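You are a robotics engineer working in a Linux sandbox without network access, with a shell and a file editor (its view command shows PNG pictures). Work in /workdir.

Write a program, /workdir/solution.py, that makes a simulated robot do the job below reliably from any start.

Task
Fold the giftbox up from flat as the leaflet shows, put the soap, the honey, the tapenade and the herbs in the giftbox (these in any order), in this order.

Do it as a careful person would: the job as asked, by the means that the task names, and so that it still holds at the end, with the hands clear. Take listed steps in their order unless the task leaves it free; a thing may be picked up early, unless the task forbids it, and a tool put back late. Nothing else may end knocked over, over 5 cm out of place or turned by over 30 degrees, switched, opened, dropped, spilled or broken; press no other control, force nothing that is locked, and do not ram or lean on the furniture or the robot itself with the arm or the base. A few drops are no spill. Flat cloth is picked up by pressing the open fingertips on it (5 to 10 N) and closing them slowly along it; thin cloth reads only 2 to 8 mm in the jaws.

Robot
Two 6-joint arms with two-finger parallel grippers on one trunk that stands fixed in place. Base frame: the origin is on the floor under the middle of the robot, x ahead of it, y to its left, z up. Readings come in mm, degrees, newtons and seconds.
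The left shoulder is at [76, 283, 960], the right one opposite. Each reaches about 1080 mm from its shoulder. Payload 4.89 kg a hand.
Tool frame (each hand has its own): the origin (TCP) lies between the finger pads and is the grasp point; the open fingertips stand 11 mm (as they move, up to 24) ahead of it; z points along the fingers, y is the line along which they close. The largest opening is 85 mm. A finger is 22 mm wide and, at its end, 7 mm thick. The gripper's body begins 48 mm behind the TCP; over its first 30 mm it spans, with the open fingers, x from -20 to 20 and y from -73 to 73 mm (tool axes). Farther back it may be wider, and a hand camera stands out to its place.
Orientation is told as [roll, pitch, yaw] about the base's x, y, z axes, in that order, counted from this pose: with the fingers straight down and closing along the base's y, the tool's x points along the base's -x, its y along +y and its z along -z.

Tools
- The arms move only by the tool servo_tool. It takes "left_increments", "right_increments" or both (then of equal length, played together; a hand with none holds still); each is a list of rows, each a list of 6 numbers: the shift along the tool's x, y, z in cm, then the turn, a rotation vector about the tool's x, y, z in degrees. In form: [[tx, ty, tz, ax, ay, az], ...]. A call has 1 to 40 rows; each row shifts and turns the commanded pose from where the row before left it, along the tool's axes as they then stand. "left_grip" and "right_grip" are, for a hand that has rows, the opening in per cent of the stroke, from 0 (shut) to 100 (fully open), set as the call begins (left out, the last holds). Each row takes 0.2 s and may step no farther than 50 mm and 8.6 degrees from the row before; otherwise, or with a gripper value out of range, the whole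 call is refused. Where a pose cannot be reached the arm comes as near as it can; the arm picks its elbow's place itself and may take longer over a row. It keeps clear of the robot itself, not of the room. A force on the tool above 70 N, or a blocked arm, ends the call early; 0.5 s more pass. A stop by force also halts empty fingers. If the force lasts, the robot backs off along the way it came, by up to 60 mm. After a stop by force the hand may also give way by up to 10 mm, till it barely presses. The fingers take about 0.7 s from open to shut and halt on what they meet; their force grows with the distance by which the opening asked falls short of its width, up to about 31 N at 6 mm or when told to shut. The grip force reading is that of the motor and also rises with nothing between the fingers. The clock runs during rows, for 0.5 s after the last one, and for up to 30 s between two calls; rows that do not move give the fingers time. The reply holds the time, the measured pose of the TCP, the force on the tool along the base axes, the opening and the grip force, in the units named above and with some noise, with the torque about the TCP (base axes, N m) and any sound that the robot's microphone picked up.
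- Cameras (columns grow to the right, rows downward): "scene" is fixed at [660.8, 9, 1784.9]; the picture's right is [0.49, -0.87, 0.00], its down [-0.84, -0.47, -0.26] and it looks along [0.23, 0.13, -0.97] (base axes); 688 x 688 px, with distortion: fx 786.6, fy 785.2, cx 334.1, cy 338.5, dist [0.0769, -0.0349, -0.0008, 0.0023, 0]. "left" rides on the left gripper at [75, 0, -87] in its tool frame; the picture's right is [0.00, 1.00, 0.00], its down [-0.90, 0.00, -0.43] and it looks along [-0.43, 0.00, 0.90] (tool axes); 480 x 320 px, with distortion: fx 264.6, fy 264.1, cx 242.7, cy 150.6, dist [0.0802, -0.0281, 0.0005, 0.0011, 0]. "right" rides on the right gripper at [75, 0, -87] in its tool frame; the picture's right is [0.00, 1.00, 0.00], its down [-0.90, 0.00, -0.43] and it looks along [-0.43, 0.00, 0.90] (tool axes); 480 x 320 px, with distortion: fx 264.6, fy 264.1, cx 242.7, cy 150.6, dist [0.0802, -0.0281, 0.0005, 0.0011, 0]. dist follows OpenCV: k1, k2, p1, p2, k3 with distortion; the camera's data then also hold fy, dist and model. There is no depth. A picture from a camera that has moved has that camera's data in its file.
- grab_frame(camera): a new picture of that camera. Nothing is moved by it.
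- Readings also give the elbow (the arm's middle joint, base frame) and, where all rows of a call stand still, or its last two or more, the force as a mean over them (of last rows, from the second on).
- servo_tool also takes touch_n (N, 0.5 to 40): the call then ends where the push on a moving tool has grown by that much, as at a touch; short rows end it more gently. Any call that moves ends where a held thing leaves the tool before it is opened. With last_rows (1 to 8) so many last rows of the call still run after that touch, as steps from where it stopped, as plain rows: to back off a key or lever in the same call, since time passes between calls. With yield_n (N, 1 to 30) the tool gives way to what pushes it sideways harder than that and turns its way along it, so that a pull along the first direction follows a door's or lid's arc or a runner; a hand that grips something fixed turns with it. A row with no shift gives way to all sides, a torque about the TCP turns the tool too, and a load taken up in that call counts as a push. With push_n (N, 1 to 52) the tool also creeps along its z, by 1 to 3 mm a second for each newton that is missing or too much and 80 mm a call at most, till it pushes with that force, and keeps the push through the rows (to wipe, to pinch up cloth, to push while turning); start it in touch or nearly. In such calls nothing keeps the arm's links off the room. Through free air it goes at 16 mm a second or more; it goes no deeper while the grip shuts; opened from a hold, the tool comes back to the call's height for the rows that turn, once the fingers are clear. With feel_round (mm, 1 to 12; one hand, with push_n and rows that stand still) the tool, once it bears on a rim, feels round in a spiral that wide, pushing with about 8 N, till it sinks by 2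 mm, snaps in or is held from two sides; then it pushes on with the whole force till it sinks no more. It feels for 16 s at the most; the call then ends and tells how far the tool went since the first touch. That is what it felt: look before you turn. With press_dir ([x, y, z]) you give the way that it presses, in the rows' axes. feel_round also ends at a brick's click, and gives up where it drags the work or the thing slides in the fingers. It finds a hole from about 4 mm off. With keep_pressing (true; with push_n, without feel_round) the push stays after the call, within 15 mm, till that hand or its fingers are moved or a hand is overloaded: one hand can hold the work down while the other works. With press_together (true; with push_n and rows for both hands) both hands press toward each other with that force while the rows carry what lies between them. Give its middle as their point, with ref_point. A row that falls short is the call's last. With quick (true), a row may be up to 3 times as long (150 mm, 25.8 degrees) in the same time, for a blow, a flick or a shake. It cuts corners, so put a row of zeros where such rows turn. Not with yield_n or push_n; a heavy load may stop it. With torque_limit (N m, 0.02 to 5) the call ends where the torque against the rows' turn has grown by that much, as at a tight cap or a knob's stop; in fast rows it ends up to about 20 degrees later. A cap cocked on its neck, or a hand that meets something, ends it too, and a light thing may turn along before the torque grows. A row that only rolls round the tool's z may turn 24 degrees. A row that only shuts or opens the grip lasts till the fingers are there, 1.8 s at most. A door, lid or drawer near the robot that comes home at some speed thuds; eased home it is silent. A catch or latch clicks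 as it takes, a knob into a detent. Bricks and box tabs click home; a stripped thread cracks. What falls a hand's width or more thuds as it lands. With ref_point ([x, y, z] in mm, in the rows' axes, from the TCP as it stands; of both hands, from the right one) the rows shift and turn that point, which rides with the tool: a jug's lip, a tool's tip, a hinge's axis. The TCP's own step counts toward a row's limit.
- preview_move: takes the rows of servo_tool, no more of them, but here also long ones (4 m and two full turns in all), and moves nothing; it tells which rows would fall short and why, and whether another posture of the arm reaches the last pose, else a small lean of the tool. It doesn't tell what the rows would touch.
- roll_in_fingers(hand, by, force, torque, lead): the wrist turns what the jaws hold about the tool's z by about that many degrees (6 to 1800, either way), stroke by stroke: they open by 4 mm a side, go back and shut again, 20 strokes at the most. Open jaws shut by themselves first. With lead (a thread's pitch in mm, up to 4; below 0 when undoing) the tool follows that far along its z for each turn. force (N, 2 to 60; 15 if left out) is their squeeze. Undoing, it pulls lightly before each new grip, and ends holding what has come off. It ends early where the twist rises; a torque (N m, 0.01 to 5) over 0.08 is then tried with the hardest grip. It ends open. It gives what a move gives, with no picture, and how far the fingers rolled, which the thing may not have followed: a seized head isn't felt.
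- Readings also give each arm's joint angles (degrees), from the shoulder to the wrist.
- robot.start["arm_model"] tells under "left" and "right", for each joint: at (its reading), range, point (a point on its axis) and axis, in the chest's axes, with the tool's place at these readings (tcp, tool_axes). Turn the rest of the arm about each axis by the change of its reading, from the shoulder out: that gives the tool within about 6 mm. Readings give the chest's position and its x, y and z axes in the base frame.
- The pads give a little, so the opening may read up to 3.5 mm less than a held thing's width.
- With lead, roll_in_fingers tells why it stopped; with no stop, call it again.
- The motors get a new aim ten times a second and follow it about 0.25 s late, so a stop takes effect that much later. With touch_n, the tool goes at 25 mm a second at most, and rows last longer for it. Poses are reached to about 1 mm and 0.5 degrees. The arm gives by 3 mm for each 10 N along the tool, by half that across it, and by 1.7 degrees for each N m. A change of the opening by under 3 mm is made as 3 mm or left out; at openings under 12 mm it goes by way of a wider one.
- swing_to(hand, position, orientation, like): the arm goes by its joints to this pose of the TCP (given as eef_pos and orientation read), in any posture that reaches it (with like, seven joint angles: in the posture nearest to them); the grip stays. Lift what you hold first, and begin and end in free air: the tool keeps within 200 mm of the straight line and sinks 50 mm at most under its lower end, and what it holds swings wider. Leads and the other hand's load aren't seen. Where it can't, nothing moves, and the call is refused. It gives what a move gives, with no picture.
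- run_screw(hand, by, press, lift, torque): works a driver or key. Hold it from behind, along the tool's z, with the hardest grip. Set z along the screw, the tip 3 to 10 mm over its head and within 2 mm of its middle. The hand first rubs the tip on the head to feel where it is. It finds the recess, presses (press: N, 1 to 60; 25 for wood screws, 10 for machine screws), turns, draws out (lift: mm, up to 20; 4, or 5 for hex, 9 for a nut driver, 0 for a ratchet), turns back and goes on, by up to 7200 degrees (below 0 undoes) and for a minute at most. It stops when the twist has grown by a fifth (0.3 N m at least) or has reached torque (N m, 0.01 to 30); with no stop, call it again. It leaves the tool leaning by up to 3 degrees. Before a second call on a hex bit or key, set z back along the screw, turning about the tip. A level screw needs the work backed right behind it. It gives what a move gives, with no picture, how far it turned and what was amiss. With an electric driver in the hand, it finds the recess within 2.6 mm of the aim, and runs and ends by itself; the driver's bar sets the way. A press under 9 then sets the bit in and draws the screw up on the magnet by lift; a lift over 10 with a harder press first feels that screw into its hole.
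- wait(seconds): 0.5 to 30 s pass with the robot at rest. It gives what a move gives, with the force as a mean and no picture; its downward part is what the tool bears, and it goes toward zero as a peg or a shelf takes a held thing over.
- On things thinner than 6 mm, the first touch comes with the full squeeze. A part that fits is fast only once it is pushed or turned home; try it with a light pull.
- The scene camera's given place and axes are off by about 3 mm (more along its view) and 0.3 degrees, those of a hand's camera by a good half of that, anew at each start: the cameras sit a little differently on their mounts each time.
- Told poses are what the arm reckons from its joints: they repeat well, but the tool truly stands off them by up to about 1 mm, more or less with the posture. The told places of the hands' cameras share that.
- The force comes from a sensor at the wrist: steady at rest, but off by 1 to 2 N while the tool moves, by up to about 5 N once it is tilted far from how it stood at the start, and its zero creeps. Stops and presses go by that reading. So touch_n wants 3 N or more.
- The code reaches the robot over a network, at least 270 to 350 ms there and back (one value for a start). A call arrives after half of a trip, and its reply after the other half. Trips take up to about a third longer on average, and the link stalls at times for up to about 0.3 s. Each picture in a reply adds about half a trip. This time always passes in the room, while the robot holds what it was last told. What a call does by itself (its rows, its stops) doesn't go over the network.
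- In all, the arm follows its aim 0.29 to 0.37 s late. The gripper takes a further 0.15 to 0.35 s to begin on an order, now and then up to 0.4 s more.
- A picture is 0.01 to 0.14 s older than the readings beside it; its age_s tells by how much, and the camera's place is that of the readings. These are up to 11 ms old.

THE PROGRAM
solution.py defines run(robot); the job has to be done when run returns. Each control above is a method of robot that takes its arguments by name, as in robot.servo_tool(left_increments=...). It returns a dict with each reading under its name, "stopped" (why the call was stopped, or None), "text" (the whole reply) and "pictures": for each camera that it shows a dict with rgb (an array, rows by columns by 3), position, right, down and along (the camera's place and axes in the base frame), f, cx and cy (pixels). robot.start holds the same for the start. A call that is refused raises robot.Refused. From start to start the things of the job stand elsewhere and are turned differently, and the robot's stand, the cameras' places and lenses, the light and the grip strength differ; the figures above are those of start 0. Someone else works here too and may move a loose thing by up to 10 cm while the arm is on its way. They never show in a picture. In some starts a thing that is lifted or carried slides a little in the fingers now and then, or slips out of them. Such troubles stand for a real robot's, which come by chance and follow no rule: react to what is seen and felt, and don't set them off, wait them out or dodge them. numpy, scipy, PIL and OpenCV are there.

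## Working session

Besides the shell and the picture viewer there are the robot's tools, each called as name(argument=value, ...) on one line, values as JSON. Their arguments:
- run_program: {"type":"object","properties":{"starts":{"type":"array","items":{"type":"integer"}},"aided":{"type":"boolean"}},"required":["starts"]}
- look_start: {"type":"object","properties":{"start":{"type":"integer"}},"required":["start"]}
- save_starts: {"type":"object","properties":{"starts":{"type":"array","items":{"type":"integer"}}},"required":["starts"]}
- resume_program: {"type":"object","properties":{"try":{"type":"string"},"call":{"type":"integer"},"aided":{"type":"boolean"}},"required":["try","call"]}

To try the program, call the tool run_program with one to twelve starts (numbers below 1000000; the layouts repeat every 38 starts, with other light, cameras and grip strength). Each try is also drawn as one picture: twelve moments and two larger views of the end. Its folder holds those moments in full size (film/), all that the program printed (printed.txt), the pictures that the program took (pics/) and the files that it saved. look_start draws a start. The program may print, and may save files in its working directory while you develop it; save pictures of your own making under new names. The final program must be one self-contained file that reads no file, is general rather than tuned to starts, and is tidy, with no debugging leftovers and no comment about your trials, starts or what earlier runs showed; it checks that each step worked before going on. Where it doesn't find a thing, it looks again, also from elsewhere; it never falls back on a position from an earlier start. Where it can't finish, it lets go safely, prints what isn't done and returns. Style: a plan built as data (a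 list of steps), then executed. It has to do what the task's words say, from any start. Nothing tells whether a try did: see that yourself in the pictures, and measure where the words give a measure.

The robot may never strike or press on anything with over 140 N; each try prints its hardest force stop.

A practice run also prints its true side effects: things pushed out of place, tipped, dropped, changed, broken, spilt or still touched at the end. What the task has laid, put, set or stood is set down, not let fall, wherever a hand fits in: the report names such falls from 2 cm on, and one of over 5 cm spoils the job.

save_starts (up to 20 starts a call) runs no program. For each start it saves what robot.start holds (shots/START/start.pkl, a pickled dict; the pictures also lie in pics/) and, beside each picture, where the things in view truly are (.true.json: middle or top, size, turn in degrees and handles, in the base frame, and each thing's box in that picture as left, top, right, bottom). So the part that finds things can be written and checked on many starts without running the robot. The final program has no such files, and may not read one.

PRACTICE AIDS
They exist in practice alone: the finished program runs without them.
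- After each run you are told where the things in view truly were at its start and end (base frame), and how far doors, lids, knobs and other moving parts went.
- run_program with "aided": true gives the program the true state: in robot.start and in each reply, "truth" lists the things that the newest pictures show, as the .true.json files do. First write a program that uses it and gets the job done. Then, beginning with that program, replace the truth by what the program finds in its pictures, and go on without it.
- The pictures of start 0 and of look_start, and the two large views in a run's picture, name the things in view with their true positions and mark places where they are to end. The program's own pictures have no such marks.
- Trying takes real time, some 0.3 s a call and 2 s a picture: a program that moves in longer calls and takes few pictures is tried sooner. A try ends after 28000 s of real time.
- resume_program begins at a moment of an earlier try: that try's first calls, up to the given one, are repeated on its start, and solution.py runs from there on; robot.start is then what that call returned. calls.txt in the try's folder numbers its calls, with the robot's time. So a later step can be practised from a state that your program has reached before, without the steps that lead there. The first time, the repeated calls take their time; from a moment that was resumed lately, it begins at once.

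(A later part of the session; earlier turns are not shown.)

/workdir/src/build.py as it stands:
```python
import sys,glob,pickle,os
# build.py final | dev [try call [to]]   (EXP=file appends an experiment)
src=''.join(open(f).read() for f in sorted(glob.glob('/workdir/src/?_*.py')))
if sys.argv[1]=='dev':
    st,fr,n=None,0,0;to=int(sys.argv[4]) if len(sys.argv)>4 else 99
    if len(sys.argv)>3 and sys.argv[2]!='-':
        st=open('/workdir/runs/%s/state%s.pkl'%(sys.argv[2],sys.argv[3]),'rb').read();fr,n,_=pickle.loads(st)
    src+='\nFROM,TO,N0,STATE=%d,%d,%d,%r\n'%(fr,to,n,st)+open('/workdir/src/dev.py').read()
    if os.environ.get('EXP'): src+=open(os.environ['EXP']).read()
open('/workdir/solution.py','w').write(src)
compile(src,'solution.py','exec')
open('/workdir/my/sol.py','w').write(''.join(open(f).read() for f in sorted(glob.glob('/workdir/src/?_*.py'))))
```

```bash
cd /workdir && sed -n 1,420p solution.py
```

```text
"""Fold the giftbox up from flat, then put the soap, the honey, the tapenade and the herbs in it.

Lengths are in mm and angles in degrees. In the box's own frame, x runs across the box away from
the robot, y along it to the left, and z up from the table. The blank is folded at the table's
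front edge, where a finger can get under the panels that overhang it.
"""
from copy import copy
from dataclasses import dataclass
from itertools import chain

import cv2
import numpy as np
from scipy.optimize import least_squares
from scipy.spatial.transform import Rotation

LEFT, RIGHT = 1, -1
FAR, NEAR = 1, -1
HAND = {LEFT: "left", RIGHT: "right"}
X, Y, Z = np.eye(3)
UPRIGHT = np.eye(3)
FINGERS_DOWN = np.diag([-1.0, 1.0, -1.0])
SHUT_TIP = 23.8                      # the shut fingertips stand this far ahead of the TCP
WIDE_OPEN = 85.0
HAND_CAMERA = np.array([75.0, 0.0, -87.0])
WOOD = np.log(np.float32([205, 140, 100]))   # about how the table top looks


class Trouble(Exception):
    """A step did not go as planned."""


# ---------------------------------------------------------------- geometry

def vec(*values):
    return np.array(values, float)


def cos(angle):
    return np.cos(np.radians(angle))


def sin(angle):
    return np.sin(np.radians(angle))


def rot(axis, angle):
    return Rotation.from_rotvec(axis * np.radians(angle)).as_matrix()


def tip_at(opening):
    """The middle between the fingertips, in the tool's frame."""
    return vec(0, 0, np.interp(opening, [20, 40, 60, 85], [SHUT_TIP, 22.4, 18.8, 11.9]))


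class Frame:
    """A place on the table and a turn about the vertical."""

    def __init__(self, origin, yaw):
        self.origin, self.yaw, self.axes = vec(*origin), yaw, rot(Z, yaw)

    def point(self, local):
        return self.origin + np.asarray(local, float) @ self.axes.T

    def local(self, point):
        return (point - self.origin) @ self.axes

    def pose(self, local, lean=UPRIGHT, tip=(0, 0, SHUT_TIP)):
        """The TCP pose that brings the tool's point `tip` to `local`, with the hand so leant."""
        axes = self.axes @ lean @ FINGERS_DOWN
        return self.point(local) - axes @ vec(*tip), axes

    def toward(self, other, share):
        return Frame(self.origin + share * (other.origin - self.origin),
                     self.yaw + share * (other.yaw - self.yaw))

    def grid(self, xs, ys):
        x, y = np.meshgrid(xs, ys)
        return self.point(np.stack([x, y, np.zeros_like(x)], -1))


# ---------------------------------------------------------------- the arms

class Arms:
    """Moves one hand at a time through absolute poses, and keeps the latest readings."""

    def __init__(self, robot):
        self.robot = robot
        self.readings = dict(robot.start)
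        self.aim = {side: self.pose(side) for side in HAND}
        self.mounts = {}             # how far each camera sits off its told place
        self.woods = {}              # the table's colour in each camera
        self.grips = dict.fromkeys(HAND, WIDE_OPEN)   # the openings last asked for
        self.clicks = 0              # heard since last reset

    def pose(self, side):
        turn = Rotation.from_euler("xyz", self.readings[HAND[side] + "_orientation"], degrees=True)
        return vec(*self.readings[HAND[side] + "_eef_pos"]), turn.as_matrix() @ FINGERS_DOWN

    def force(self, side):
        return vec(*self.readings[HAND[side] + "_force"])

    def opening(self, side):
        return self.readings[HAND[side] + "_grip_width"]

    def look(self, camera):
        picture = Picture(self.robot.grab_frame(camera=camera)["pictures"][camera], self.woods.get(camera, WOOD))
        return picture.remounted(self.mounts.get(camera, np.zeros(6)))

    def move(self, side, poses, grip=None, step=45.0, rest=0, touch=None):
        """Go through the poses. Tells how it ended: "there", "touch" or "slip"."""
        path = [self.aim[side]]
        for place, axes in poses:
            start, start_axes = path[-1]
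            turn = Rotation.from_matrix(start_axes.T @ axes).as_rotvec()
            rows = max(np.linalg.norm(place - start) / step, np.degrees(np.linalg.norm(turn)) / 8, 1)
            for share in np.linspace(0, 1, int(np.ceil(rows)) + 1)[1:]:
                path.append((start + share * (place - start),
                             start_axes @ Rotation.from_rotvec(share * turn).as_matrix()))
        path += path[-1:] * rest
        for first in range(0, len(path) - 1, 40):
            end = self._play(side, path[first:first + 41], grip, touch)
            if end != "there":
                return end
        return "there"

    def shift(self, side, by, **how):
        place, axes = self.aim[side]
        return self.move(side, [(place + by, axes)], **how)

    def grip(self, side, opening):
        return self.move(side, [self.aim[side]], grip=opening, rest=5)

    def _play(self, side, path, grip, touch):
        rows = [[*(axes.T @ (to - at) / 10).tolist(),
                 *Rotation.from_matrix(axes.T @ to_axes).as_rotvec(degrees=True).tolist()]
                for (at, axes), (to, to_axes) in zip(path, path[1:])]
        order = {HAND[side] + "_increments": rows}
        if grip is not None:
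            self.grips[side] = grip
            order[HAND[side] + "_grip"] = float(np.clip(100 * grip / WIDE_OPEN, 0, 100))
        if touch:
            order["touch_n"] = touch
        reply = self.robot.servo_tool(**order)
        self.readings.update(reply)
        self.clicks += sum(line.count("click") for line in reply["text"].splitlines() if line.startswith("heard"))
        return self._stopped(side, path, reply["stopped"]) if reply["stopped"] else self._arrived(side, *path[-1])

    def _arrived(self, side, place, axes):
        """A hand that bears on nothing shows where the robot truly aims it."""
        miss, force = self.pose(side)[0] - place, np.linalg.norm(self.force(side))
        if np.linalg.norm(miss) > 15 + 0.7 * force:
            self.aim[side] = self.pose(side)
            raise Trouble(f"the {HAND[side]} hand fell short of its aim")
        self.aim[side] = place + (0.7 if force < 2.5 else 0) * miss, axes
        return "there"

    def _stopped(self, side, path, why):
        """Any stop but a touch relaxes both arms, so the other hand has to press anew."""
        if "row's line" in why:
            self.aim[side] = nearest_on(path, self.pose(side)[0])
            return "touch"
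        pressing, self.aim = self.aim[-side], {each: self.pose(each) for each in HAND}
        if "left the tool" not in why:
            raise Trouble(why)
        if np.linalg.norm(pressing[0] - self.aim[-side][0]) > 2:
            self.move(-side, [pressing], rest=1)
        return "slip"


def nearest_on(path, place):
    """The pose on a path that lies nearest to a place."""
    poses = []
    for (start, _), (end, axes) in zip(path, path[1:]):
        way = end - start
        poses.append((start + way * np.clip((place - start) @ way / max(way @ way, 1e-9), 0, 1), axes))
    return min(poses, key=lambda pose: np.linalg.norm(pose[0] - place))


def view_pose(frame, distance, tilt):
    """The pose from which a hand's camera sees the frame's origin clear of the fingers."""
    sight = vec(-sin(13), 0, cos(13))
    return frame.pose((0, 0, 0), rot(Y, -tilt), HAND_CAMERA + distance * sight)


# ---------------------------------------------------------------- pictures

class Picture:
    """A camera's picture with its geometry. Colours are logarithms, counted from the table's wood."""

    def __init__(self, data, wood=WOOD):
        self.log = np.log(cv2.GaussianBlur(np.asarray(data["rgb"], np.float32), (0, 0), 0.6) + 10) - wood
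        self.red = self.log[..., 0] - self.log[..., 1]
        self.yellow = self.log[..., 1] - self.log[..., 2]
        self.card = self.yellow - self.red
        self.eye = vec(*data["position"])
        self.axes = np.array([data["right"], data["down"], data["along"]], float)
        self.focal = vec(data["f"], data.get("fy", data["f"]))
        self.centre = vec(data["cx"], data["cy"])
        self.dist = vec(*data.get("dist", [0] * 5))

    def remounted(self, error):
        """The same picture, with the camera shifted and turned along its own axes."""
        other = copy(self)
        other.eye = self.eye + error[:3] @ self.axes
        other.axes = Rotation.from_rotvec(error[3:], degrees=True).as_matrix() @ self.axes
        return other

    def project(self, points):
        seen = (points - self.eye) @ self.axes.T
        depth = np.maximum(seen[..., 2], 1.0)
        x, y = seen[..., 0] / depth, seen[..., 1] / depth
        k1, k2, p1, p2, k3 = self.dist
        r = np.minimum(x * x + y * y, 2.0)
        gain = 1 + r * (k1 + r * (k2 + r * k3))
        bent = np.stack([x * gain + 2 * p1 * x * y + p2 * (r + 2 * x * x),
                         y * gain + 2 * p2 * x * y + p1 * (r + 2 * y * y)], -1)
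        return self.centre + self.focal * np.clip(bent, -5, 5)

    def cast(self, points, height):
        """Where the lines of sight through the points meet a level plane."""
        return self.eye + (points - self.eye) * (height - self.eye[2]) / (points[..., 2:] - self.eye[2])


def sample(image, pixels):
    """The image's values at a table of pixels; NaN outside it."""
    if not pixels.size:
        return np.zeros(pixels.shape[:2])
    pixels = pixels.astype(np.float32)
    return cv2.remap(image, pixels[..., 0], pixels[..., 1], cv2.INTER_LINEAR,
                     borderMode=cv2.BORDER_CONSTANT, borderValue=(np.nan,) * 4)


def table_colour(pictures, frame):
    """The colour of the table top beside and behind a place."""
    spots = np.vstack([frame.grid(np.linspace(0, 130, 14), [-240, -220, 220, 240]),
                       frame.grid(np.linspace(125, 170, 14), np.arange(-150, 151, 50))])
    return np.nanmedian([sample(picture.log, picture.project(spots)) for picture in pictures], (0, 1, 2))


def find_table_edge(picture, near, reach, step):
    """The straight step from the dark floor to the light table top, as a frame on it, or None."""
    light = picture.log @ np.float32([1, 1, -1])
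    xs, ys = np.arange(-reach, reach, step), np.arange(-330, 331, 6.0)
    best, edge = 0.08, None
    for turn in np.arange(-4, 4.01, 0.1) * step:
        frame = Frame(near.origin, near.yaw + turn)
        top = sample(light, picture.project(frame.grid(xs, ys)))
        rise = np.minimum(top[:, 6:-2] - top[:, 2:-6], top[:, 8:] - top[:, :-8])
        score = np.nansum(0.4 * np.tanh(rise / 0.4), 0) / np.maximum(np.isfinite(rise).sum(0), 50)
        if score.max() > best:
            best, edge = score.max(), Frame(frame.point((xs[score.argmax() + 4], 0, 0)), frame.yaw)
    return edge


# ---------------------------------------------------------------- the giftbox and how it is seen

CARD = 1.6                           # thickness
HALF_WIDTH, HALF_LENGTH = 61.0, 90.8  # from the middle of the base to its creases
EAR_CREASE = 88.5
WALL_HEIGHT = 44.0
WALL_TOP = 4.8
LONG_WALLS = [("wall", NEAR), ("wall", FAR)]
CREASES = (LONG_WALLS
           + [("ear", face, end) for face in (NEAR, FAR) for end in HAND]
           + [(part, end) for end in HAND for part in ("outer", "top", "inner")])
LEANING = 76.0                       # a long wall that nothing holds springs back to this angle
LOOSE = {"x": 8.0, "y": 8.0, "yaw": 3.0}    # how far the box may lie off its known place
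RAISED, LOCKED = (41, 1, 1), (90, 86, 94)   # angles of an end's outer, top and inner creases


def outline_of(*corners):
    """Points every few mm along a polygon."""
    corners = np.array(corners, float)
    return np.vstack([np.linspace(a, b, max(int(np.linalg.norm(b - a) / 4), 1), endpoint=False)
                      for a, b in zip(corners, np.roll(corners, -1, 0))])


def strip(half_width, start, end):
    return outline_of((-half_width, start), (half_width, start), (half_width, end), (-half_width, end))


BASE_PANEL = strip(HALF_WIDTH, -HALF_LENGTH, HALF_LENGTH)
WALL_PANEL = strip(EAR_CREASE, 0, WALL_HEIGHT)
EAR_PANEL = outline_of((0, 2), (0, 42.5), (32.5, 40.5), (57.8, 26.5), (57.8, 6), (53.5, 2))
END_PANELS = (("outer", WALL_HEIGHT, strip(62, 0, WALL_HEIGHT)),
              ("top", WALL_TOP, strip(60, 0, WALL_TOP)),
              ("inner", WALL_HEIGHT, outline_of((-59, 0), (59, 0), (56, 44), (-56, 44))))


def frame_of(box):
    """A box is a dict of its place ("x", "y", "z", "yaw") and of the angles of its CREASES."""
    return Frame((box["x"], box["y"], box["z"]), box["yaw"])


def placed(box, frame):
    return {**box, **dict(zip("xyz", frame.origin)), "yaw": frame.yaw}


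def turned_round(box):
    """The same box, told from its other side."""
    mirrored = {name: box[(name[0], *(-sign for sign in name[1:]))] for name in CREASES}
    return {**box, **mirrored, "yaw": box["yaw"] % 360 - 180}


def is_locked(box, end):
    return box["outer", end] == LOCKED[0]


def wall_axes(box, face):
    """Up a long wall, and square to it into the box."""
    angle = box["wall", face]
    return vec(face * cos(angle), 0, sin(angle)), vec(-face * sin(angle), 0, cos(angle))


def card_faces(box, eye):
    """The outlines of those faces of the box's panels that are turned to the eye."""
    middle = Z * CARD / 2
    panels = [(middle, X, Y, BASE_PANEL)]
    for face in (NEAR, FAR):
        up, inward = wall_axes(box, face)
        crease = middle + face * HALF_WIDTH * X
        panels.append((crease, Y, up, WALL_PANEL))
        for end in HAND:
            angle = box["ear", face, end]
            panels.append((crease + end * EAR_CREASE * Y, cos(angle) * end * Y + sin(angle) * inward,
                           up, EAR_PANEL))
    for end in HAND:
        crease, angle = middle + end * HALF_LENGTH * Y, 0
        for part, length, shape in END_PANELS:
            angle += box[part, end]
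            along = vec(0, end * cos(angle), sin(angle))
            panels.append((crease, X, along, shape))
            crease = crease + length * along
    frame, faces = frame_of(box), []
    for origin, u, v, shape in panels:
        normal = np.cross(u, v)
        skin = origin + normal * np.sign(normal @ (frame.local(eye) - origin)) * CARD / 2
        faces.append(frame.point(skin + shape[:, :1] * u + shape[:, 1:] * v))
    return faces


def filled(size, polygons):
    mask = np.zeros(size, np.float32)
    for polygon in polygons:
        cv2.fillPoly(mask, [np.round(polygon * 8).astype(np.int32)], 1.0, shift=3)
    return mask


def silhouette(picture, box):
    """Which outline points lie on the box's silhouette, with their pixels and outward normals."""
    polygons = [picture.project(face) for face in card_faces(box, picture.eye)]
    normals = []
    for polygon in polygons:
        normal = (np.roll(polygon, -1, 0) - np.roll(polygon, 1, 0))[:, ::-1] * (1, -1)
        normal *= np.sign(np.sum(normal * (polygon - polygon.mean(0))))
        normals.append(normal / (np.linalg.norm(normal, axis=1, keepdims=True) + 1e-9))
    pixels, normals = np.vstack(polygons), np.vstack(normals)
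    cover = across(filled(picture.card.shape, polygons), pixels, normals, vec(-3, 2, 5))
    index = np.flatnonzero((cover[:, 0] > 0.9) & (cover[:, 1] < 0.3) & (cover[:, 2] < 0.1))
    return index, pixels[index], normals[index]


def across(image, pixels, normals, offsets):
    return sample(image, pixels[:, None] + offsets[:, None] * normals[:, None])


def edge_evidence(pictures, box):
    """For each point of the silhouette, from 0 to 1: whether yellow card ends there."""
    evidence = [[0.0]]
    for picture in pictures:
        _, pixels, normals = silhouette(picture, box)
        inside, outside = across(picture.card, pixels, normals, vec(-3, 3)).T
        evidence.append(np.clip(np.nan_to_num(inside - outside) / 0.3, 0, 1))
    return np.concatenate(evidence)


def search_box(picture, box, radius, turns, heights, cell):
    """The place near the given one at which the box's silhouette covers the yellow card best."""
    half = int(235 / cell)
    steps = np.arange(-half - int(radius / cell), half + int(radius / cell) + 1) * cell
    card = np.clip(picture.card - np.percentile(picture.card, 45), 0, 0.7).astype(np.float32)
    best, found = -np.inf, box
    for height in heights:
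        centre = picture.cast(frame_of(box).origin, height)
        top = np.nan_to_num(sample(card, picture.project(Frame(centre, 0).grid(steps, steps))))
        for turn in turns:
            trial = placed(box, Frame(centre, box["yaw"] + turn))
            inside = filled((2 * half + 1,) * 2, [(picture.cast(face, height) - centre)[:, :2] / cell + half
                                                  for face in card_faces(trial, picture.eye)])
            band = np.ones((2 * round(18 / cell) + 1,) * 2, np.uint8)
            ring, rim = cv2.dilate(inside, band) - inside, inside - 0.7 * cv2.erode(inside, band)
            match = cv2.matchTemplate(top, rim / rim.sum() - ring / ring.sum(), cv2.TM_CCORR)
            _, score, _, (column, row) = cv2.minMaxLoc(match)
            if score > best:
                place = centre + vec(steps[column + half], steps[row + half], 0)
                best, found = score, placed(box, Frame(place, trial["yaw"]))
    return found


def edge_marks(picture, box, reach):
    """Where the card truly ends, within `reach` pixels of each point of the silhouette."""
    offsets = np.arange(-reach - 1.5, reach + 4.6, 0.25)
    index, pixels, normals = silhouette(picture, box)
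    profile = across(picture.card, pixels, normals, offsets)
    drop = np.nan_to_num(profile[:, :-24] - np.maximum(profile[:, 12:-12], profile[:, 24:]))
    at = drop.argmax(1)
    clear = (drop.max(1) > 0.12) & (at > 0) & (at < drop.shape[1] - 1)
    return index[clear], (pixels + offsets[at + 6, None] * normals)[clear], normals[clear]


def fit_edges(model, spread):
    """The corrections, each about as large as its spread, that lay a model on the card's edges.

    The model turns corrections into pictures and a box.
    """
    def misses(values, marks):
        pictures, box = model(values)
        parts = [values / spread]
        for picture, (index, targets, normals) in zip(pictures, marks):
            pixels = picture.project(np.vstack(card_faces(box, picture.eye))[index])
```

```bash
cd /workdir && sed -n 420,860p solution.py
```

```text
            pixels = picture.project(np.vstack(card_faces(box, picture.eye))[index])
            parts.append(np.sum((pixels - targets) * normals, 1) / 3)
        return np.concatenate(parts)

    values = np.zeros(len(spread))
    for reach in (9, 5, 3):
        pictures, box = model(values)
        marks = [edge_marks(picture, box, reach) for picture in pictures]
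        values = least_squares(misses, values, x_scale=spread, loss="cauchy", f_scale=reach / 7,
                               max_nfev=8, args=(marks,)).x
    return values


def corrected(box, names, values):
    return {**box, **{name: box[name] + value for name, value in zip(names, values)}}


def fit_box(pictures, box, free):
    """Refine the box. `free` tells which of its values may be off, and how far."""
    return corrected(box, free, fit_edges(lambda values: (pictures, corrected(box, free, values)),
                                          vec(*free.values())))


def fit_mount(pictures, box):
    """How a camera sits off its told place, from pictures of the box taken from all round."""
    def model(values):
        return ([picture.remounted(values[:6]) for picture in pictures],
                corrected(box, ("x", "y", "yaw"), values[6:]))

    return fit_edges(model, vec(1.5, 1.5, 2.5, 0.2, 0.2, 0.2, 8, 8, 3))[:6]


def settle(pictures, box):
    """Refine the box's place, and the angles of those creases that spring back."""
    springy = [("outer", end) for end in HAND if not is_locked(box, end)]
    if len(springy) == 2:
        springy += LONG_WALLS
        box = {**box, **{wall: min(box[wall], LEANING) for wall in LONG_WALLS}}
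    return fit_box(pictures, fit_box(pictures, box, LOOSE),
                   {**LOOSE, **{name: 3.0 for name in springy if box[name] > 10}})


def likeliest(pictures, box, changes):
    """The box, as it is or with one of the changes, that the pictures bear out best."""
    def support(trial):
        return np.sum(edge_evidence(pictures, trial) - 0.75)

    best = settle(pictures, box)
    for start in (box, best) if changes else ():
        changed = max(({**start, **change} for change in changes), key=support)
        best = max(best, settle(pictures, changed), key=support)
    return best


# ---------------------------------------------------------------- the goods and how they are seen

TRAY_FLOOR = 8.0
RING = np.array([(cos(angle), sin(angle)) for angle in range(0, 360, 15)])
PLAIN, COLOURED, LABELLED = (0, 0), (1, 0), (0, 1)   # a labelled band has the colour only part way round
BAR = vec((-1, -1), (1, -1), (1, 1), (-1, 1)) * (40 / 65, 1)


@dataclass(frozen=True, eq=False)
class Good:
    name: str
    width: float                     # between the fingers
    height: float
    section: np.ndarray              # its outline from above, in half widths
    bands: tuple                     # from the foot up: bottom, top and kind
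    colour: object                   # from a picture's red and yellow: 1 on its colour, 0 elsewhere
    spot: tuple                      # its place in the box


SOAP = Good("soap", 65, 26, BAR, ((0, 26, COLOURED),),
            lambda red, yellow: -1.1 - 4.5 * yellow, (26, 26))
HONEY = Good("honey", 44, 46, RING, ((0, 6, COLOURED), (6, 26, LABELLED), (26, 46, COLOURED)),
             lambda red, yellow: np.minimum(5 * (yellow - red) - 0.75, 10 * red + 4.2), (26, -44))
TAPENADE = Good("tapenade", 44, 46, RING, ((0, 35, PLAIN), (35, 46, COLOURED)),
                lambda red, yellow: 3 * red - 0.75, (-27, -44))
HERBS = Good("herbs", 39, 50, RING, ((0, 38, LABELLED), (38, 50, COLOURED)),
             lambda red, yellow: np.minimum(-1.75 - 6 * red, 5 * yellow + 1.1), (-27, 36))
GOODS = (SOAP, HONEY, TAPENADE, HERBS)


def colour_map(picture, good):
    return np.clip(good.colour(picture.red, picture.yellow), 0, 1).astype(np.float32)


def solids(good, lie):
    """The corners of a good's bands. Its lie is a dict of "x", "y", "z" (what it rests on), "yaw", "tip"."""
    outline = np.c_[good.section * good.width / 2, np.full(len(good.section), -good.height / 2)]
    axes = rot(Z, lie["yaw"]) @ rot(Y, lie["tip"])
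    corners = np.array([np.vstack([outline + bottom * Z, outline + top * Z]) @ axes.T
                        for bottom, top, _ in good.bands])
    return corners + vec(lie["x"], lie["y"], lie["z"] - corners[..., 2].min())


def matcher(pictures, good, near):
    """A function that tells, from 0 to 1, how well a lie near the given one explains the colours."""
    windows = []
    for picture in pictures:
        middle = frame_of(near).point(good.height / 2 * Z)
        pitch = 1.2 * picture.focal[0] / np.linalg.norm(middle - picture.eye)
        corner = picture.project(middle) - 48 * pitch
        pixels = corner + pitch * np.stack(np.meshgrid(np.arange(96), np.arange(96)), -1)
        windows.append((picture, corner, pitch, np.nan_to_num(sample(colour_map(picture, good), pixels))))

    def match(lie):
        shared = total = 0.0
        bands = list(zip(solids(good, lie), good.bands))
        for picture, corner, pitch, seen in windows:
            drawn = np.zeros((192, 192, 2), np.float32)
            for corners, band in sorted(bands, key=lambda each: -np.linalg.norm(each[0].mean(0) - picture.eye)):
                pixels = picture.project(corners + lie["swell"] * (corners - corners.mean(0)))
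                hull = cv2.convexHull(np.int32(16 * (pixels - corner) / pitch + 4.5))
                cv2.fillConvexPoly(drawn, hull, band[2], shift=3)
            drawn, label = cv2.split(cv2.resize(drawn, seen.shape, interpolation=cv2.INTER_AREA))
            drawn += label * np.sum(label * seen) / (label.sum() + 1)
            shared, total = shared + 2 * np.sum(drawn * seen), total + np.sum(drawn ** 2 + seen ** 2)
        return shared / (total + 1)

    return match


def climb(match, lie, steps):
    """The best lie near the given one, by steps that halve."""
    best = match(lie)
    for size in (8, 4, 2, 1, 0.5):
        for _ in range(8):
            trials = [corrected(lie, step, sign * size * vec(*step.values())) for step in steps for sign in (1, -1)]
            scores = [match(trial) for trial in trials]
            if max(scores) <= best:
                break
            best, lie = max(scores), trials[np.argmax(scores)]
    return {**lie, "match": best}


def fit_good(pictures, good, near):
    """The good's lie. It is taken for fallen over only where that explains the pictures clearly better."""
    match = matcher(pictures, good, near)
    steps = [{"x": 1}, {"y": 1}]
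    if len(pictures) > 1:
        sight = frame_of(near).origin - np.mean([picture.eye for picture in pictures], 0)
        steps += [dict(zip("xyz", sight / sight[2])), {"swell": 0.01}]
    turning = [*steps, {"yaw": 2}]
    if good.section is RING:
        fits = [climb(match, {**near, "yaw": 0, "tip": 0}, steps)]
    else:
        fits = [climb(match, {**near, "yaw": near["yaw"] + turn, "tip": 0}, turning) for turn in (0, 90)]
    if max(fit["match"] for fit in fits) < 0.93:
        fits += [climb(match, {**near, "yaw": yaw, "tip": 90}, turning) for yaw in range(-180, 180, 60)]
    return max(fits, key=lambda fit: fit["match"] - 0.03 * bool(fit["tip"]))


def search_good(picture, good, bench, box):
    """The best lie for the good on the table, as far as this picture shows it."""
    xs, ys = np.arange(-30, 420, 4.0), np.arange(-500, 500, 4.0)
    level = Frame(bench.point((TRAY_FLOOR + 0.8 * good.height) * Z), bench.yaw)
    card = filled(picture.red.shape, [picture.project(face) for face in card_faces(box, picture.eye)])
    colour = colour_map(picture, good) * (1 - cv2.dilate(card, np.ones((5, 5), np.uint8)))
    top = np.nan_to_num(sample(colour, picture.project(level.grid(xs, ys))))
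    blobs = cv2.GaussianBlur(top, (0, 0), 3) - cv2.GaussianBlur(top, (0, 0), 10)
    fits = [{"match": 0.0}]
    for _ in range(3):
        _, strength, _, (column, row) = cv2.minMaxLoc(blobs)
        if strength > 0.15:
            cv2.circle(blobs, (column, row), 14, 0.0, -1)
            place = Frame(bench.point((xs[column], ys[row], TRAY_FLOOR)), 0)
            fit = fit_good([picture], good, placed({"swell": 0.0}, place))
            if bench.local(frame_of(fit).origin)[0] < xs[-1]:
                fits.append(fit)
    return max(fits, key=lambda fit: fit["match"])


def shows_inside(picture, good, box):
    """From 0 to 1, how clearly a picture from above shows the good in the box."""
    rim = Frame(frame_of(box).point(WALL_HEIGHT * Z), box["yaw"])
    pixels = picture.project(rim.grid(np.arange(-54, 55, 2.0), np.arange(-78, 79, 2.0)))
    not_card = picture.card - picture.log[..., 2] < 1.1
    seen = np.nan_to_num(sample(colour_map(picture, good) * not_card, pixels))
    return cv2.blur(seen, (11, 11), borderType=cv2.BORDER_CONSTANT).max()


# ---------------------------------------------------------------- the job's state and common moves

WORK_AREA = vec(780, 0, 760)         # the middle of the space that is searched for the blank
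WORK_INSET = 34.0                    # while it is folded, the box's middle lies this far behind the table's edge
WORK_Y = 50.0                        # and this far to the left
PRESS = vec(-0.15, 0, -1)            # aimed this way, the springy arm pushes straight down


class Job:
    """The robot and what it knows so far."""

    def __init__(self, robot):
        self.arms = Arms(robot)
        self.box = None
        self.bench = None            # where the box is folded
        self.hold = None             # the good that a hand holds

    @property
    def frame(self):
        return frame_of(self.box)


def expect(condition, complaint):
    if not condition:
        raise Trouble(complaint)


def nearer_hand(thing):
    return LEFT if thing["y"] > 0 else RIGHT


def park(job, *sides):
    """Take the hands up and out to their own sides, one after the other."""
    for side in sides:
        place, axes = job.arms.aim[side]
        rest = vec(580, WORK_Y + side * 350, 1000)
        if np.linalg.norm(place - rest) > 10:
            job.arms.move(side, [(vec(*place[:2], max(place[2], 910)), axes), (rest, FINGERS_DOWN)])


def view(job, side, frame, distance, tilt):
    job.arms.move(side, [view_pose(frame, distance, tilt)], grip=WIDE_OPEN, rest=1)
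    return job.arms.look(HAND[side])


def overviews(job):
    """Pictures of the whole work area, from one place after another."""
    park(job, RIGHT, LEFT)
    yield job.arms.look("scene")
    for side in HAND:
        for tilt in (0, 20):
            job.arms.move(side, [(vec(700, WORK_Y + side * 90, 1130), rot(Y, -tilt) @ FINGERS_DOWN)],
                          grip=WIDE_OPEN, rest=1)
            picture = job.arms.look(HAND[side])
            park(job, side)
            yield picture


def spot_box(pictures, box, heights):
    """Search the pictures for the box, until one shows it clearly."""
    for picture in pictures:
        found = search_box(picture, box, 400, np.arange(-90, 90, 6), heights, 6)
        near = heights if len(heights) == 1 else found["z"] + np.arange(-30, 31, 10)
        found = search_box(picture, found, 20, np.arange(-6, 7, 2), near, 3)
        found = fit_box([picture], found, LOOSE)
        if edge_evidence([picture], found).mean() > 0.75:
            return found
    raise Trouble("the giftbox is not to be seen")


def survey(job, side, changes=()):
    """Look at the box and update it. The changes list other states that some creases may be in."""
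    for _ in range(3):
        place, box = job.frame.origin, job.box
        lean = np.clip((place[0] - 690) / 6, 0, 22)
        pictures = [view(job, side, Frame(place + side * aside * Y, 0), 370, lean + tilt)
                    for aside, tilt in ((-75, 14), (75, -6))]
        if edge_evidence(pictures, box).mean() < 0.7:
            box = search_box(pictures[1], box, 120, np.arange(-36, 37, 2), [box["z"]], 3)
        if not job.bench:
            box = fit_box(pictures, box, {**LOOSE, "z": 10.0})
        box = likeliest(pictures, box, changes)
        seen = edge_evidence(pictures, box).mean() > 0.7
        job.box = box if seen else spot_box(overviews(job), job.box, [job.box["z"]])
        if seen and np.linalg.norm(job.frame.origin - place) < 30:
            return
    raise Trouble("the giftbox is not to be seen clearly")


def press(job, side, depth, push):
    """Feel down by up to `depth`, then press on by `push`. Tells the TCP's height at the touch."""
    expect(job.arms.shift(side, -depth * Z, step=2, touch=4) == "touch", "the finger met nothing")
    height = job.arms.pose(side)[0][2]
    job.arms.shift(side, push * PRESS, rest=2)
    return height


def feel_to(job, side, *poses):
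    expect(job.arms.move(side, poses, step=5, touch=6) == "there", "something is in the way")


def check_pinned(job, side, springy=()):
    """See with the free hand that the pinned box lies about as thought, and how its springy creases stand."""
    frame = job.frame
    picture = view(job, side, Frame(frame.point((0, side * 140, 0)), frame.yaw), 330, -13)
    box = fit_box([picture], fit_box([picture], job.box, LOOSE), {**LOOSE, **dict.fromkeys(springy, 6.0)})
    off = off_by(frame_of(box), frame)
    expect(edge_evidence([picture], box).mean() > 0.55 and off < 22, "the giftbox has moved")
    job.box = box if off > 9 else placed(box, frame)


def pin(job, side, spot, lean, tip):
    """Press the base on the table with one hand."""
    frame, spot = job.frame, vec(*spot, 0)
    park(job, -side)
    job.arms.move(side, [frame.pose(spot + height * Z, lean, tip) for height in (130, 60)], grip=0)
    feel_to(job, side, frame.pose(spot + 7 * Z, lean, tip))
    press(job, side, 12, 9)
    check_pinned(job, -side)


def pin_for_end(job, end):
    pin(job, -end, (0, -end * 30), rot(X, end * 35) @ rot(Z, -end * 90), (-11, 0, SHUT_TIP))


def against(frame, point, normal, lean, gap=CARD / 2):
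    """The shut fingertips touch the plane through the point, from the side of its normal."""
    corners = vec(*[(x, y, 0) for x in (-11, 11) for y in (-7, 7)]) @ (lean @ FINGERS_DOWN).T
    return frame.pose(point + (gap + (corners @ normal).max()) * normal, lean)


def off_by(frame, goal, reach=160):
    """How far those parts of the box that lie within reach of its middle are from where they should be."""
    return np.linalg.norm((frame.origin - goal.origin)[:2]) + reach * abs(sin(frame.yaw - goal.yaw))


def drag_flat(job, goal):
    """Drag the flat blank with two fingertips. It turns only while it slides, hence the detour."""
    start, side, tip = job.frame, nearer_hand(job.box), tip_at(80)
    park(job, -side)
    job.arms.move(side, [start.pose(height * Z, tip=tip) for height in (110, 40)], grip=80)
    feel_to(job, side, start.pose(10 * Z, tip=tip))
    height = press(job, side, 20, 4) - tip[2] - CARD
    start = Frame((*start.origin[:2], job.arms.aim[side][0][2] - tip[2]), start.yaw)
    end = Frame((*goal.origin[:2], start.origin[2]), goal.yaw)
    way = end.origin - start.origin
    detour = np.clip(4 * abs(end.yaw - start.yaw) - np.linalg.norm(way) / 2, 0, 70) * side * Y
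    job.arms.move(side, [Frame(start.origin + 1.05 * share * way + sin(180 * share) * detour,
                               start.yaw + 1.15 * share * (end.yaw - start.yaw)).pose(0 * Z, tip=tip)
                         for share in np.linspace(0.1, 1, 10)], rest=1)
    job.arms.shift(side, 120 * Z)
    job.box = {**placed(job.box, goal), "z": height}
    survey(job, side)


def lead_by_wall(job, face, goal):
    """Take a standing long wall in the fingers and lead the box over the table."""
    start, lean, wall = job.frame, rot(Z, 90), vec(face * HALF_WIDTH, 0, 15.5)
    end = Frame((*goal.origin[:2], start.origin[2]), goal.yaw)
    park(job, LEFT)
    job.arms.move(RIGHT, [start.pose(wall + vec(4 * face, 0, height), lean) for height in (110, 42)], grip=44)
    feel_to(job, RIGHT, start.pose(wall, lean))
    job.arms.grip(RIGHT, 0)
    held = 0.8 < job.arms.opening(RIGHT) < 5
    if held:
        swerve = -abs(end.yaw - start.yaw) / 7 * X   # keeps the turning flaps off the trays
        way = [(start.toward(end, share).pose(wall, lean), share) for share in np.linspace(0, 1, 25)]
        job.arms.move(RIGHT, [(place + sin(180 * share) * swerve, axes) for (place, axes), share in way], rest=2)
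    place, axes = job.arms.pose(RIGHT)
    job.arms.grip(RIGHT, 44)
    job.arms.shift(RIGHT, 110 * Z)
    expect(held, "the fingers missed the wall")
    yaw = np.degrees(np.arctan2(-axes[1, 1], -axes[0, 1]))
    job.box = placed(job.box, Frame((*(place - rot(Z, yaw) @ wall)[:2], start.origin[2]), yaw))
    if abs(yaw) > 90:
        job.box = turned_round(job.box)
    survey(job, RIGHT)


def slide(job, goal, tolerance):
    """Bring the box to a place on the table."""
    for _ in range(6):
        if off_by(job.frame, goal) < tolerance:
            return
        standing = [face for face in (NEAR, FAR) if job.box["wall", face] > 60]
        if standing:
            lead_by_wall(job, standing[0], goal)
        else:
            drag_flat(job, goal)
    expect(off_by(job.frame, goal) < 1.5 * tolerance, "the giftbox does not slide to its place")


# ---------------------------------------------------------------- folding

def end_state(end, angles):
    return {(part, end): angle for part, angle in zip(("outer", "top", "inner"), angles)}


def open_states(end, *bends):
    """The ways in which an end flap may stand open, when it is bent by so much at the wall's top."""
    return [end_state(end, (outer, min(bend, 45), max(bend - 45, 0))) for bend in bends for outer in range(0, 61, 4)]


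def find_blank(job):
    first = Picture(job.arms.robot.start["pictures"]["scene"])
    flat = placed(dict.fromkeys(CREASES, 0.0), Frame(WORK_AREA, 0))
    job.box = spot_box(chain([first], overviews(job)), flat, WORK_AREA[2] + vec(-40, 0, 40))
    side = nearer_hand(job.box)
    park(job, -side)
    survey(job, side)


def find_bench(job):
    """Find the table's front edge, first roughly and then finely, with one hand's camera or the other's."""
    first = nearer_hand(job.box)
    for side, aside in ((first, 0), (-first, 100), (first, 100)):
        park(job, -side)
        edge = Frame((job.box["x"] - 135, WORK_Y, job.box["z"]), 0)
        for distance, reach, step in ((360, 110, 2), (300, 25, 0.7)):
            if edge:
                picture = view(job, side, Frame(edge.point(side * aside * Y), edge.yaw), distance, -13)
                edge = find_table_edge(picture, edge, reach, step)
        if edge:
            job.bench = Frame(edge.point(WORK_INSET * X), edge.yaw)
            return
    raise Trouble("the table's edge is not to be seen")


def slide_to_edge(job):
    slide(job, job.bench, 22)


def calibrate(job, side):
    """Learn how a hand's camera sits on its mount and sees colours, with the flat blank as the target."""
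    park(job, -side)
    place = job.frame.origin
    pictures = [view(job, side, Frame(place, turn), distance, tilt)
                for turn, distance, tilt in ((85, 360, -13), (0, 260, 0), (-85, 360, -13), (0, 370, 10))]
    mount = fit_mount(pictures, job.box)
    pictures = [picture.remounted(mount) for picture in pictures]
    box = fit_box(pictures, job.box, LOOSE)
    expect(min(edge_evidence([picture], box).mean() for picture in pictures) > 0.6, "the views disagree")
    job.box, job.arms.mounts[HAND[side]] = box, mount
    job.arms.woods[HAND[side]] = WOOD + table_colour(pictures, job.frame)


def fold_near_wall(job):
    """Scoop the overhanging long wall up and bend it well over, so that it springs back upright."""
    slide(job, job.bench, 28)
    pin(job, LEFT, (20, 20), rot(X, -40), (0, 7, SHUT_TIP))
    frame, lean, tip = job.frame, rot(Y, -35) @ rot(Z, 90), (0, -7, SHUT_TIP)

    def at(angle):
        up = vec(-cos(angle), 0, sin(angle))
        if angle < 55:
            return frame.pose(vec(8 - HALF_WIDTH, 0, -11.5) + WALL_HEIGHT * up, lean, tip)
        return against(frame, vec(-HALF_WIDTH, 0, CARD / 2) + 29 * up, vec(-sin(angle), 0, -cos(angle)), lean)
```

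```bash
cd /workdir && sed -n 860,1270p solution.py; md5sum solution.py; cd src && python3 build.py final; md5sum ../solution.py
```

```text
    job.arms.move(RIGHT, [frame.pose(spot, lean, tip) for spot in ((-130, 0, 80), (-120, 0, -22))], grip=0)
    job.arms.move(RIGHT, [frame.pose((-97, 0, -22), lean, tip), *map(at, np.linspace(0, 150, 13))],
                  step=15, rest=3)
    job.arms.move(RIGHT, [*map(at, np.linspace(150, 55, 6)), frame.pose((-110, 0, 40), lean, tip)], step=20)
    job.arms.shift(RIGHT, 100 * Z)
    job.box["wall", NEAR] = LEANING
    park(job, LEFT)
    survey(job, RIGHT, [{("wall", NEAR): angle} for angle in range(0, 101, 5)])
    expect(job.box["wall", NEAR] > 65, "the long wall did not stay up")


def turn_round(job):
    """Spin the box by half a turn, so that the other long wall overhangs the table."""
    if job.box["wall", FAR] < 60:
        lead_by_wall(job, NEAR, Frame(job.bench.origin, job.bench.yaw - 180))
    expect(job.box["wall", FAR] > 60, "the giftbox did not turn")


def fold_ears(job, end):
    """Swing both ears of one end in, far enough that they spring back square."""
    pin_for_end(job, end)
    frame = job.frame

    def at(face, angle, gap=CARD / 2, lift=0.0):
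        up, inward = wall_axes(job.box, face)
        point = (vec(face * HALF_WIDTH, end * EAR_CREASE, 0) + 22 * up
                 + 36 * (cos(angle) * end * Y + sin(angle) * inward))
        normal = (sin(angle) * end * Y - cos(angle) * inward) * (1, 1, 0)
        return against(frame, vec(*point[:2], 16 + lift), normal / np.linalg.norm(normal), UPRIGHT, gap)

    for face in (FAR, NEAR):
        if job.box["ear", face, end] < 70:
            job.arms.move(end, [at(face, 0, 16, 70), at(face, 0, 16)], grip=0)
            job.arms.move(end, [at(face, angle) for angle in np.linspace(0, 156, 13)], rest=2)
            job.arms.move(end, [*(at(face, angle) for angle in np.linspace(156, 70, 7)), at(face, 70, 3, 70)])
            job.box["ear", face, end] = 87.0
    park(job, end)
    job.arms.shift(-end, 130 * Z)
    survey(job, -end, [{("ear", face, end): 0 for face in faces} for faces in ([FAR], [NEAR], [FAR, NEAR])])
    expect(min(job.box["ear", face, end] for face in (FAR, NEAR)) > 70, "an ear still sticks out")


def raise_end(job, end):
    """Lift the end flap by the side that overhangs the table, and crease it upright."""
    slide(job, job.bench, 10)
    pin_for_end(job, end)
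    frame, lean, tip = job.frame, rot(Y, -62) @ rot(Z, -end * 90), (-11, end * 7, 12)

    def at(angle, out=0.0, lift=0.0):
        x = np.interp(angle, [20, 40], [-57, -51]) - out
        return frame.pose((x, end * (HALF_LENGTH + 70 * cos(angle) + 1), 70 * sin(angle) + lift), lean, tip)

    job.arms.move(end, [at(0, 40, 90), at(0, 25, -10)], grip=0)
    job.arms.move(end, [at(0, 0, -10)], step=5, touch=6)
    job.arms.move(end, [at(angle) for angle in np.linspace(0, 85, 10)], rest=2)
    job.arms.move(end, [*map(at, np.linspace(85, 30, 5)), at(30, 35), at(30, 35, 100)])
    job.box.update(end_state(end, RAISED))
    park(job, end)
    job.arms.shift(-end, 130 * Z)
    survey(job, -end, open_states(end, 0))
    expect(job.box["outer", end] > 34, "the end wall did not come up")


def pin_by_ears(job, end):
    """Press one end's ears down on the base. That stands both long walls upright and holds the box."""
    frame, lean = job.frame, rot(Z, -end * 90)

    def at(y, z, opening):
        return frame.pose((0, end * y, z), lean, tip_at(opening))

    park(job, -end)
    job.arms.move(end, [at(91, 130, 52), at(91, 50, 52)], grip=52, rest=1)
    for y, z, opening in ((91, 44, 44), (88, 39, 35), (79, 33, 26)):
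        job.arms.move(end, [at(y, z, opening)], grip=opening, step=2, rest=1)
        expect(job.arms.force(end)[2] < 20, "something is in the way")
    for z in range(24, 8, -3):
        job.arms.move(end, [at(78, z, 24)], grip=24, step=2, rest=1)
        if job.arms.force(end)[2] > 13:
            break
    expect(job.arms.force(end)[2] > 9, "the fingers missed the ears")
    job.box.update(dict.fromkeys(LONG_WALLS, 90.0))
    check_pinned(job, -end, LONG_WALLS)
    expect(min(job.box[wall] for wall in LONG_WALLS) > 85, "a long wall still leans out")


def roll_end(job, end):
    """Roll the inner wall over the ears and squeeze it upright, so that its tabs drop in the slots.

    Tells the bend that the flap keeps if it springs open again.
    """
    frame, arms, bend = job.frame, job.arms, job.box["top", end] + job.box["inner", end]

    def polar(angle, radius):
        return radius * vec(0, end * cos(angle), sin(angle))

    def from_crease(spot, lean, tip):
        return frame.pose(end * (HALF_LENGTH + 1) * Y + spot, rot(X, -end * lean), tip)

    def push(*spots):
        """The back of the inner finger lies so far up the inner wall, with the outer wall at that angle."""
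        return 40, 45, [from_crease(polar(angle, WALL_HEIGHT) + polar(angle + bend, far),
                                    np.clip(90 - angle - bend, 0, 45), tip_at(40) - end * 27 * Y)
                        for angle, far in spots]

    def scoop(opening, lean, *spots):
        """The tip of the outer finger lies against the outer wall, at (angle, radius) spots."""
        return opening, 30, [from_crease(polar(*spot), lean, tip_at(opening) + end * opening / 2 * Y)
                             for spot in spots]

    def tuck(opening, step, *spots):
        """The pad of the inner finger goes through (y, z) spots, while the outer one backs the wall."""
        return opening, step, [frame.pose((0, end * (y + opening / 2), z), tip=tip_at(opening)) for y, z in spots]

    def play(strokes, most):
        """Tells whether the card gave way to every stroke under so many newtons."""
        for opening, step, poses in strokes:
            for way in (poses, *[poses[-1:]] * 4):
                if arms.move(end, way, grip=opening, step=step, rest=2) == "there":
                    break
            if arms.force(end)[2] > most:
                return False
        return True

    if bend < 70:
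        over = [push((50 - bend / 2, 126), (25 - bend / 3, 71), (31, 36)),
                push(*((angle, 36) for angle in range(36, 91, 6))),
                tuck(40, 5, *((98 + 33 * cos(angle), 45.6 + 33 * sin(angle))
                              for angle in np.arange(105 + bend, 181, 15)))]
    else:
        over = [scoop(80, 55, (45, 130), (16, 60), *((angle, 37) for angle in range(16, 51, 8))),
                scoop(56, 48, *((angle, 34) for angle in range(54, 85, 6))),
                *(scoop(opening, lean, (86, 34)) for opening, lean in ((47, 32), (40, 16)))]
    rolled = play([*over, tuck(40, 4, (64, 36))], 10)
    for _ in range(2):
        if rolled and arms.opening(end) > 8:
            play([tuck(29, 4, (65, 31)), tuck(21, 4, (72, 25), (74, 13)), tuck(18, 3, (76, 6)),
                  tuck(12, 3, (81, 6)), tuck(0, 3, (88.6, 5))], 30)
    arms.grip(end, 80)
    return 95 if rolled else max(bend, 45)


def close_end(job, end):
    """Roll one end wall in, and see that it stays so."""
    slide(job, job.bench, 28)
    if job.box["outer", end] < 32:
        raise_end(job, end)
    if is_locked(job.box, -end):
        pin_for_end(job, end)
    else:
        pin_by_ears(job, -end)
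    job.arms.clicks = 0
    bend = roll_end(job, end)
    job.box.update({**end_state(end, LOCKED), **dict.fromkeys(LONG_WALLS, 88.0)})
    park(job, end)
    job.arms.shift(-end, 130 * Z)
    survey(job, -end, open_states(end, 0, bend))
    expect(is_locked(job.box, end), "the end wall sprang open again")


def press_tabs(job, end):
    """Press down on the rolled end wall, a little harder each time, until both of its tabs have clicked."""
    frame, arms, side = job.frame, job.arms, -end
    for across_box in (0, 25, -20):
        if arms.clicks >= 2:
            break
        top = vec(across_box, end * EAR_CREASE, WALL_HEIGHT)
        park(job, end)
        arms.move(side, [frame.pose(top + height * Z) for height in (70, 12)], grip=0)
        expect(arms.shift(side, -20 * Z, step=2, touch=4) == "touch", "the finger missed the end wall")
        for _ in range(8):
            if arms.clicks < 2 and arms.force(side)[2] < 40:
                arms.shift(side, 3 * PRESS, rest=2)
        arms.move(side, [frame.pose(top + 70 * Z)])
    expect(arms.clicks >= 2, "the tabs did not click home")


def slide_back(job):
    """Put the box well on the table again, square to its edge."""
    slide(job, Frame(job.bench.point(60 * X), job.bench.yaw), 15)


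# ---------------------------------------------------------------- packing

ARM_AXIS = vec(60, 420)              # the left arm swings about a vertical through this point
CARRY_HEIGHT = 72.0                  # of a good's foot over the table


@dataclass(frozen=True)
class Hold:
    """How a good sits in a hand."""
    good: Good
    source: Frame
    side: int
    height: float
    lean: np.ndarray
    width: float

    def pose(self, foot, lift=0.0):
        """The TCP pose that holds the good so far over a place."""
        return foot.pose((self.height + lift) * Z, self.lean, tip_at(self.width) - 12 * Z)


def reach_tilt(side, place):
    """How far the hand has to lean back to reach a place."""
    distance = np.linalg.norm(place[:2] - ARM_AXIS * (1, side))
    return np.interp(distance, [890, 1000, 1045, 1075], [0, 27, 45, 60])


def spot_good(job, good):
    """Look over the table, from one place after another, for a good outside the box."""
    def pictures():
        for ahead, tilt in ((300, 22), (110, 5)):
            for side in (LEFT, RIGHT) if good in (SOAP, HONEY) else (RIGHT, LEFT):
                park(job, -side)
                yield view(job, side, Frame(job.bench.point((ahead, side * 170, 0)), 0), 380, tilt)
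        yield from overviews(job)

    best = {"match": 0.0}
    for picture in pictures():
        best = max(best, search_good(picture, good, job.bench, job.box), key=lambda lie: lie["match"])
        if best["match"] > 0.83:
            break
    return best if best["match"] > 0.76 else None


def watch_box(job, side):
    """Look at the box from one side, clear of the other hand. Tells whether it is where it was."""
    before = job.frame
    lean = rot(Y, -reach_tilt(side, before.origin)) @ rot(X, -side * 25)
    job.arms.move(side, [Frame(before.origin, 0).pose((-40, side * 270, 220), lean)], grip=WIDE_OPEN, rest=1)
    picture = job.arms.look(HAND[side])
    box = fit_box([picture], job.box, LOOSE)
    if edge_evidence([picture], box).mean() > 0.6 and off_by(frame_of(box), before, 50) < 9:
        return True
    box = fit_box([picture], search_box(picture, box, 130, np.arange(-36, 37, 3), [box["z"]], 3), LOOSE)
    expect(edge_evidence([picture], box).mean() > 0.6, "the giftbox is not where it was")
    job.box = box
    return False


def take(job, good, lie):
    """Measure a good from close by, and lift it."""
    arms, side = job.arms, nearer_hand(lie)
    tilt = reach_tilt(side, frame_of(lie).origin)
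    park(job, -side)
    pictures = [view(job, side, Frame(frame_of(lie).origin + (0, side * aside, 25), 0), 230, tilt + more)
                for aside, more in ((30, 3), (-50, 28))]
    lie = fit_good(pictures, good, lie)
    expect(lie["match"] > 0.75 and -6 < lie["z"] - job.box["z"] < 18, f"lost sight of the {good.name}")
    span = 90 if good.section is RING else 180
    foot = Frame(frame_of(lie).origin, (lie["yaw"] + span / 2) % span - span / 2)
    _, width, tall = np.ptp(foot.local(solids(good, lie)), axis=(0, 1))
    hold = Hold(good, foot, side, max(tall - 16, 19), rot(Y, -tilt), width)
    place, axes = hold.pose(foot)
    arms.move(side, [(place - 55 * axes[:, 2], axes)], rest=1)
    expect(matcher([arms.look(HAND[side])], good, lie)(lie) > 0.7, f"the {good.name} moved")
    feel_to(job, side, (place, axes))
    arms.grip(side, 0)
    expect(abs(arms.opening(side) - width) < 6, f"the fingers missed the {good.name}")
    job.hold = hold
    carry(job, hold.pose(foot, job.box["z"] + CARRY_HEIGHT - lie["z"]))


def carry(job, *poses, step=30.0, touch=None):
    hold = job.hold
    end = job.arms.move(hold.side, poses, step=step, touch=touch)
    if end == "slip" or job.arms.opening(hold.side) < hold.width - 10:
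        job.hold = None
        raise Trouble(f"the {hold.good.name} slipped out")
    return end


def set_down(job, foot):
    """Lower the held good until it stands. Tells whether that is as deep as it should be."""
    hold = job.hold
    touched = carry(job, hold.pose(foot, -10), step=4, touch=4) == "touch"
    return touched and job.arms.pose(hold.side)[0][2] < hold.pose(foot, 20)[0][2]


def let_go(job):
    hold, job.hold = job.hold, None
    job.arms.grip(hold.side, hold.width + 8)
    job.arms.shift(hold.side, 90 * Z, step=20)


def put_back(job):
    source = job.hold.source
    carry(job, job.hold.pose(source, job.box["z"] + CARRY_HEIGHT - source.origin[2]))
    set_down(job, source)
    let_go(job)


def put_in(job):
    """Carry the held good to its place in the box, and set it down there."""
    hold = job.hold
    for _ in range(3):
        foot = Frame(job.frame.point((*hold.good.spot, CARD)), job.frame.yaw)
        carry(job, hold.pose(foot, CARRY_HEIGHT))
        if not watch_box(job, -hold.side):
            continue
        if set_down(job, foot):
            return let_go(job)
        carry(job, hold.pose(foot, CARRY_HEIGHT))
        put_back(job)
        raise Trouble(f"the {hold.good.name} did not go down into the giftbox")
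    raise Trouble("the giftbox does not stay in its place")


def check_inside(job, good, side):
    park(job, -side)
    survey(job, side)
    lean = reach_tilt(side, job.frame.origin + 100 * X)
    pictures = (view(job, side, job.frame, 300, lean + tilt) for tilt in (-10, 2))
    expect(any(shows_inside(picture, good, job.box) > 0.33 for picture in pictures),
           f"the {good.name} cannot be seen in the giftbox")


def pack(job, good):
    if not job.hold and (lie := spot_good(job, good)):
        take(job, good, lie)
    side = job.hold.side if job.hold else LEFT
    if job.hold:
        put_in(job)
    check_inside(job, good, side)


# ---------------------------------------------------------------- the plan

TRIES = 4


def back_off(job):
    """Take the hands clear, a pressing one last. A held good stays held, just above the others."""
    arms = job.arms
    for side in sorted(HAND, key=lambda each: arms.force(each)[2]):
        if job.hold and job.hold.side == side:
            place, axes = arms.aim[side]
            carry(job, (vec(*place[:2], job.hold.pose(job.frame, CARRY_HEIGHT)[0][2]), axes))
        else:
            if arms.grips[side] == 0 and arms.opening(side) > 0.8:
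                arms.grip(side, max(arms.opening(side) + 10, 44))
            park(job, side)


def stand_clear(job):
    back_off(job)
    if job.hold:
        put_back(job)
        back_off(job)


@dataclass(frozen=True)
class Step:
    name: str
    action: object
    arguments: tuple = ()
    needed_later: bool = True


STAND_CLEAR = Step("take the hands clear", stand_clear)
PLAN = [
    Step("find the flat giftbox", find_blank),
    Step("find the table's edge", find_bench),
    Step("slide the giftbox to the edge", slide_to_edge),
    Step("calibrate the left camera", calibrate, (LEFT,)),
    Step("calibrate the right camera", calibrate, (RIGHT,)),
    Step("fold the first long wall up", fold_near_wall),
    Step("turn the giftbox round", turn_round),
    Step("fold the second long wall up", fold_near_wall),
    Step("fold the left ears in", fold_ears, (LEFT,)),
    Step("fold the right ears in", fold_ears, (RIGHT,)),
    Step("raise the right end wall", raise_end, (RIGHT,)),
    Step("raise the left end wall", raise_end, (LEFT,)),
    Step("roll the left end wall over its ears", close_end, (LEFT,)),
    Step("press the left tabs home", press_tabs, (LEFT,), needed_later=False),
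    Step("roll the right end wall over its ears", close_end, (RIGHT,)),
    Step("press the right tabs home", press_tabs, (RIGHT,), needed_later=False),
    Step("slide the giftbox back from the edge", slide_back),
    *(Step(f"put the {good.name} in the giftbox", pack, (good,), needed_later=False) for good in GOODS),
]


def attempt(job, step):
    """Carry a step out, starting it afresh after trouble. Tells whether it worked."""
    for tried in range(TRIES):
        try:
            if tried:
                back_off(job)
                if job.bench and not job.hold:
                    survey(job, nearer_hand(job.box))
            step.action(job, *step.arguments)
            return True
        except (Trouble, job.arms.robot.Refused) as trouble:
            print(f"Trouble when trying to {step.name}: {trouble}.")
    return False


def run(robot):
    job, undone = Job(robot), []
    for step in PLAN:
        if any(earlier.needed_later for earlier in undone):
            undone.append(step)
        elif not attempt(job, step):
            undone.append(step)
            attempt(job, STAND_CLEAR)
    if not attempt(job, STAND_CLEAR):
        undone.append(STAND_CLEAR)
    print("Not done: " + "; ".join(step.name for step in undone) + "." if undone else "The job is done.")
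e363fc94a1a3ca1347c0411bdf30db9c  solution.py
e363fc94a1a3ca1347c0411bdf30db9c  ../solution.py
```

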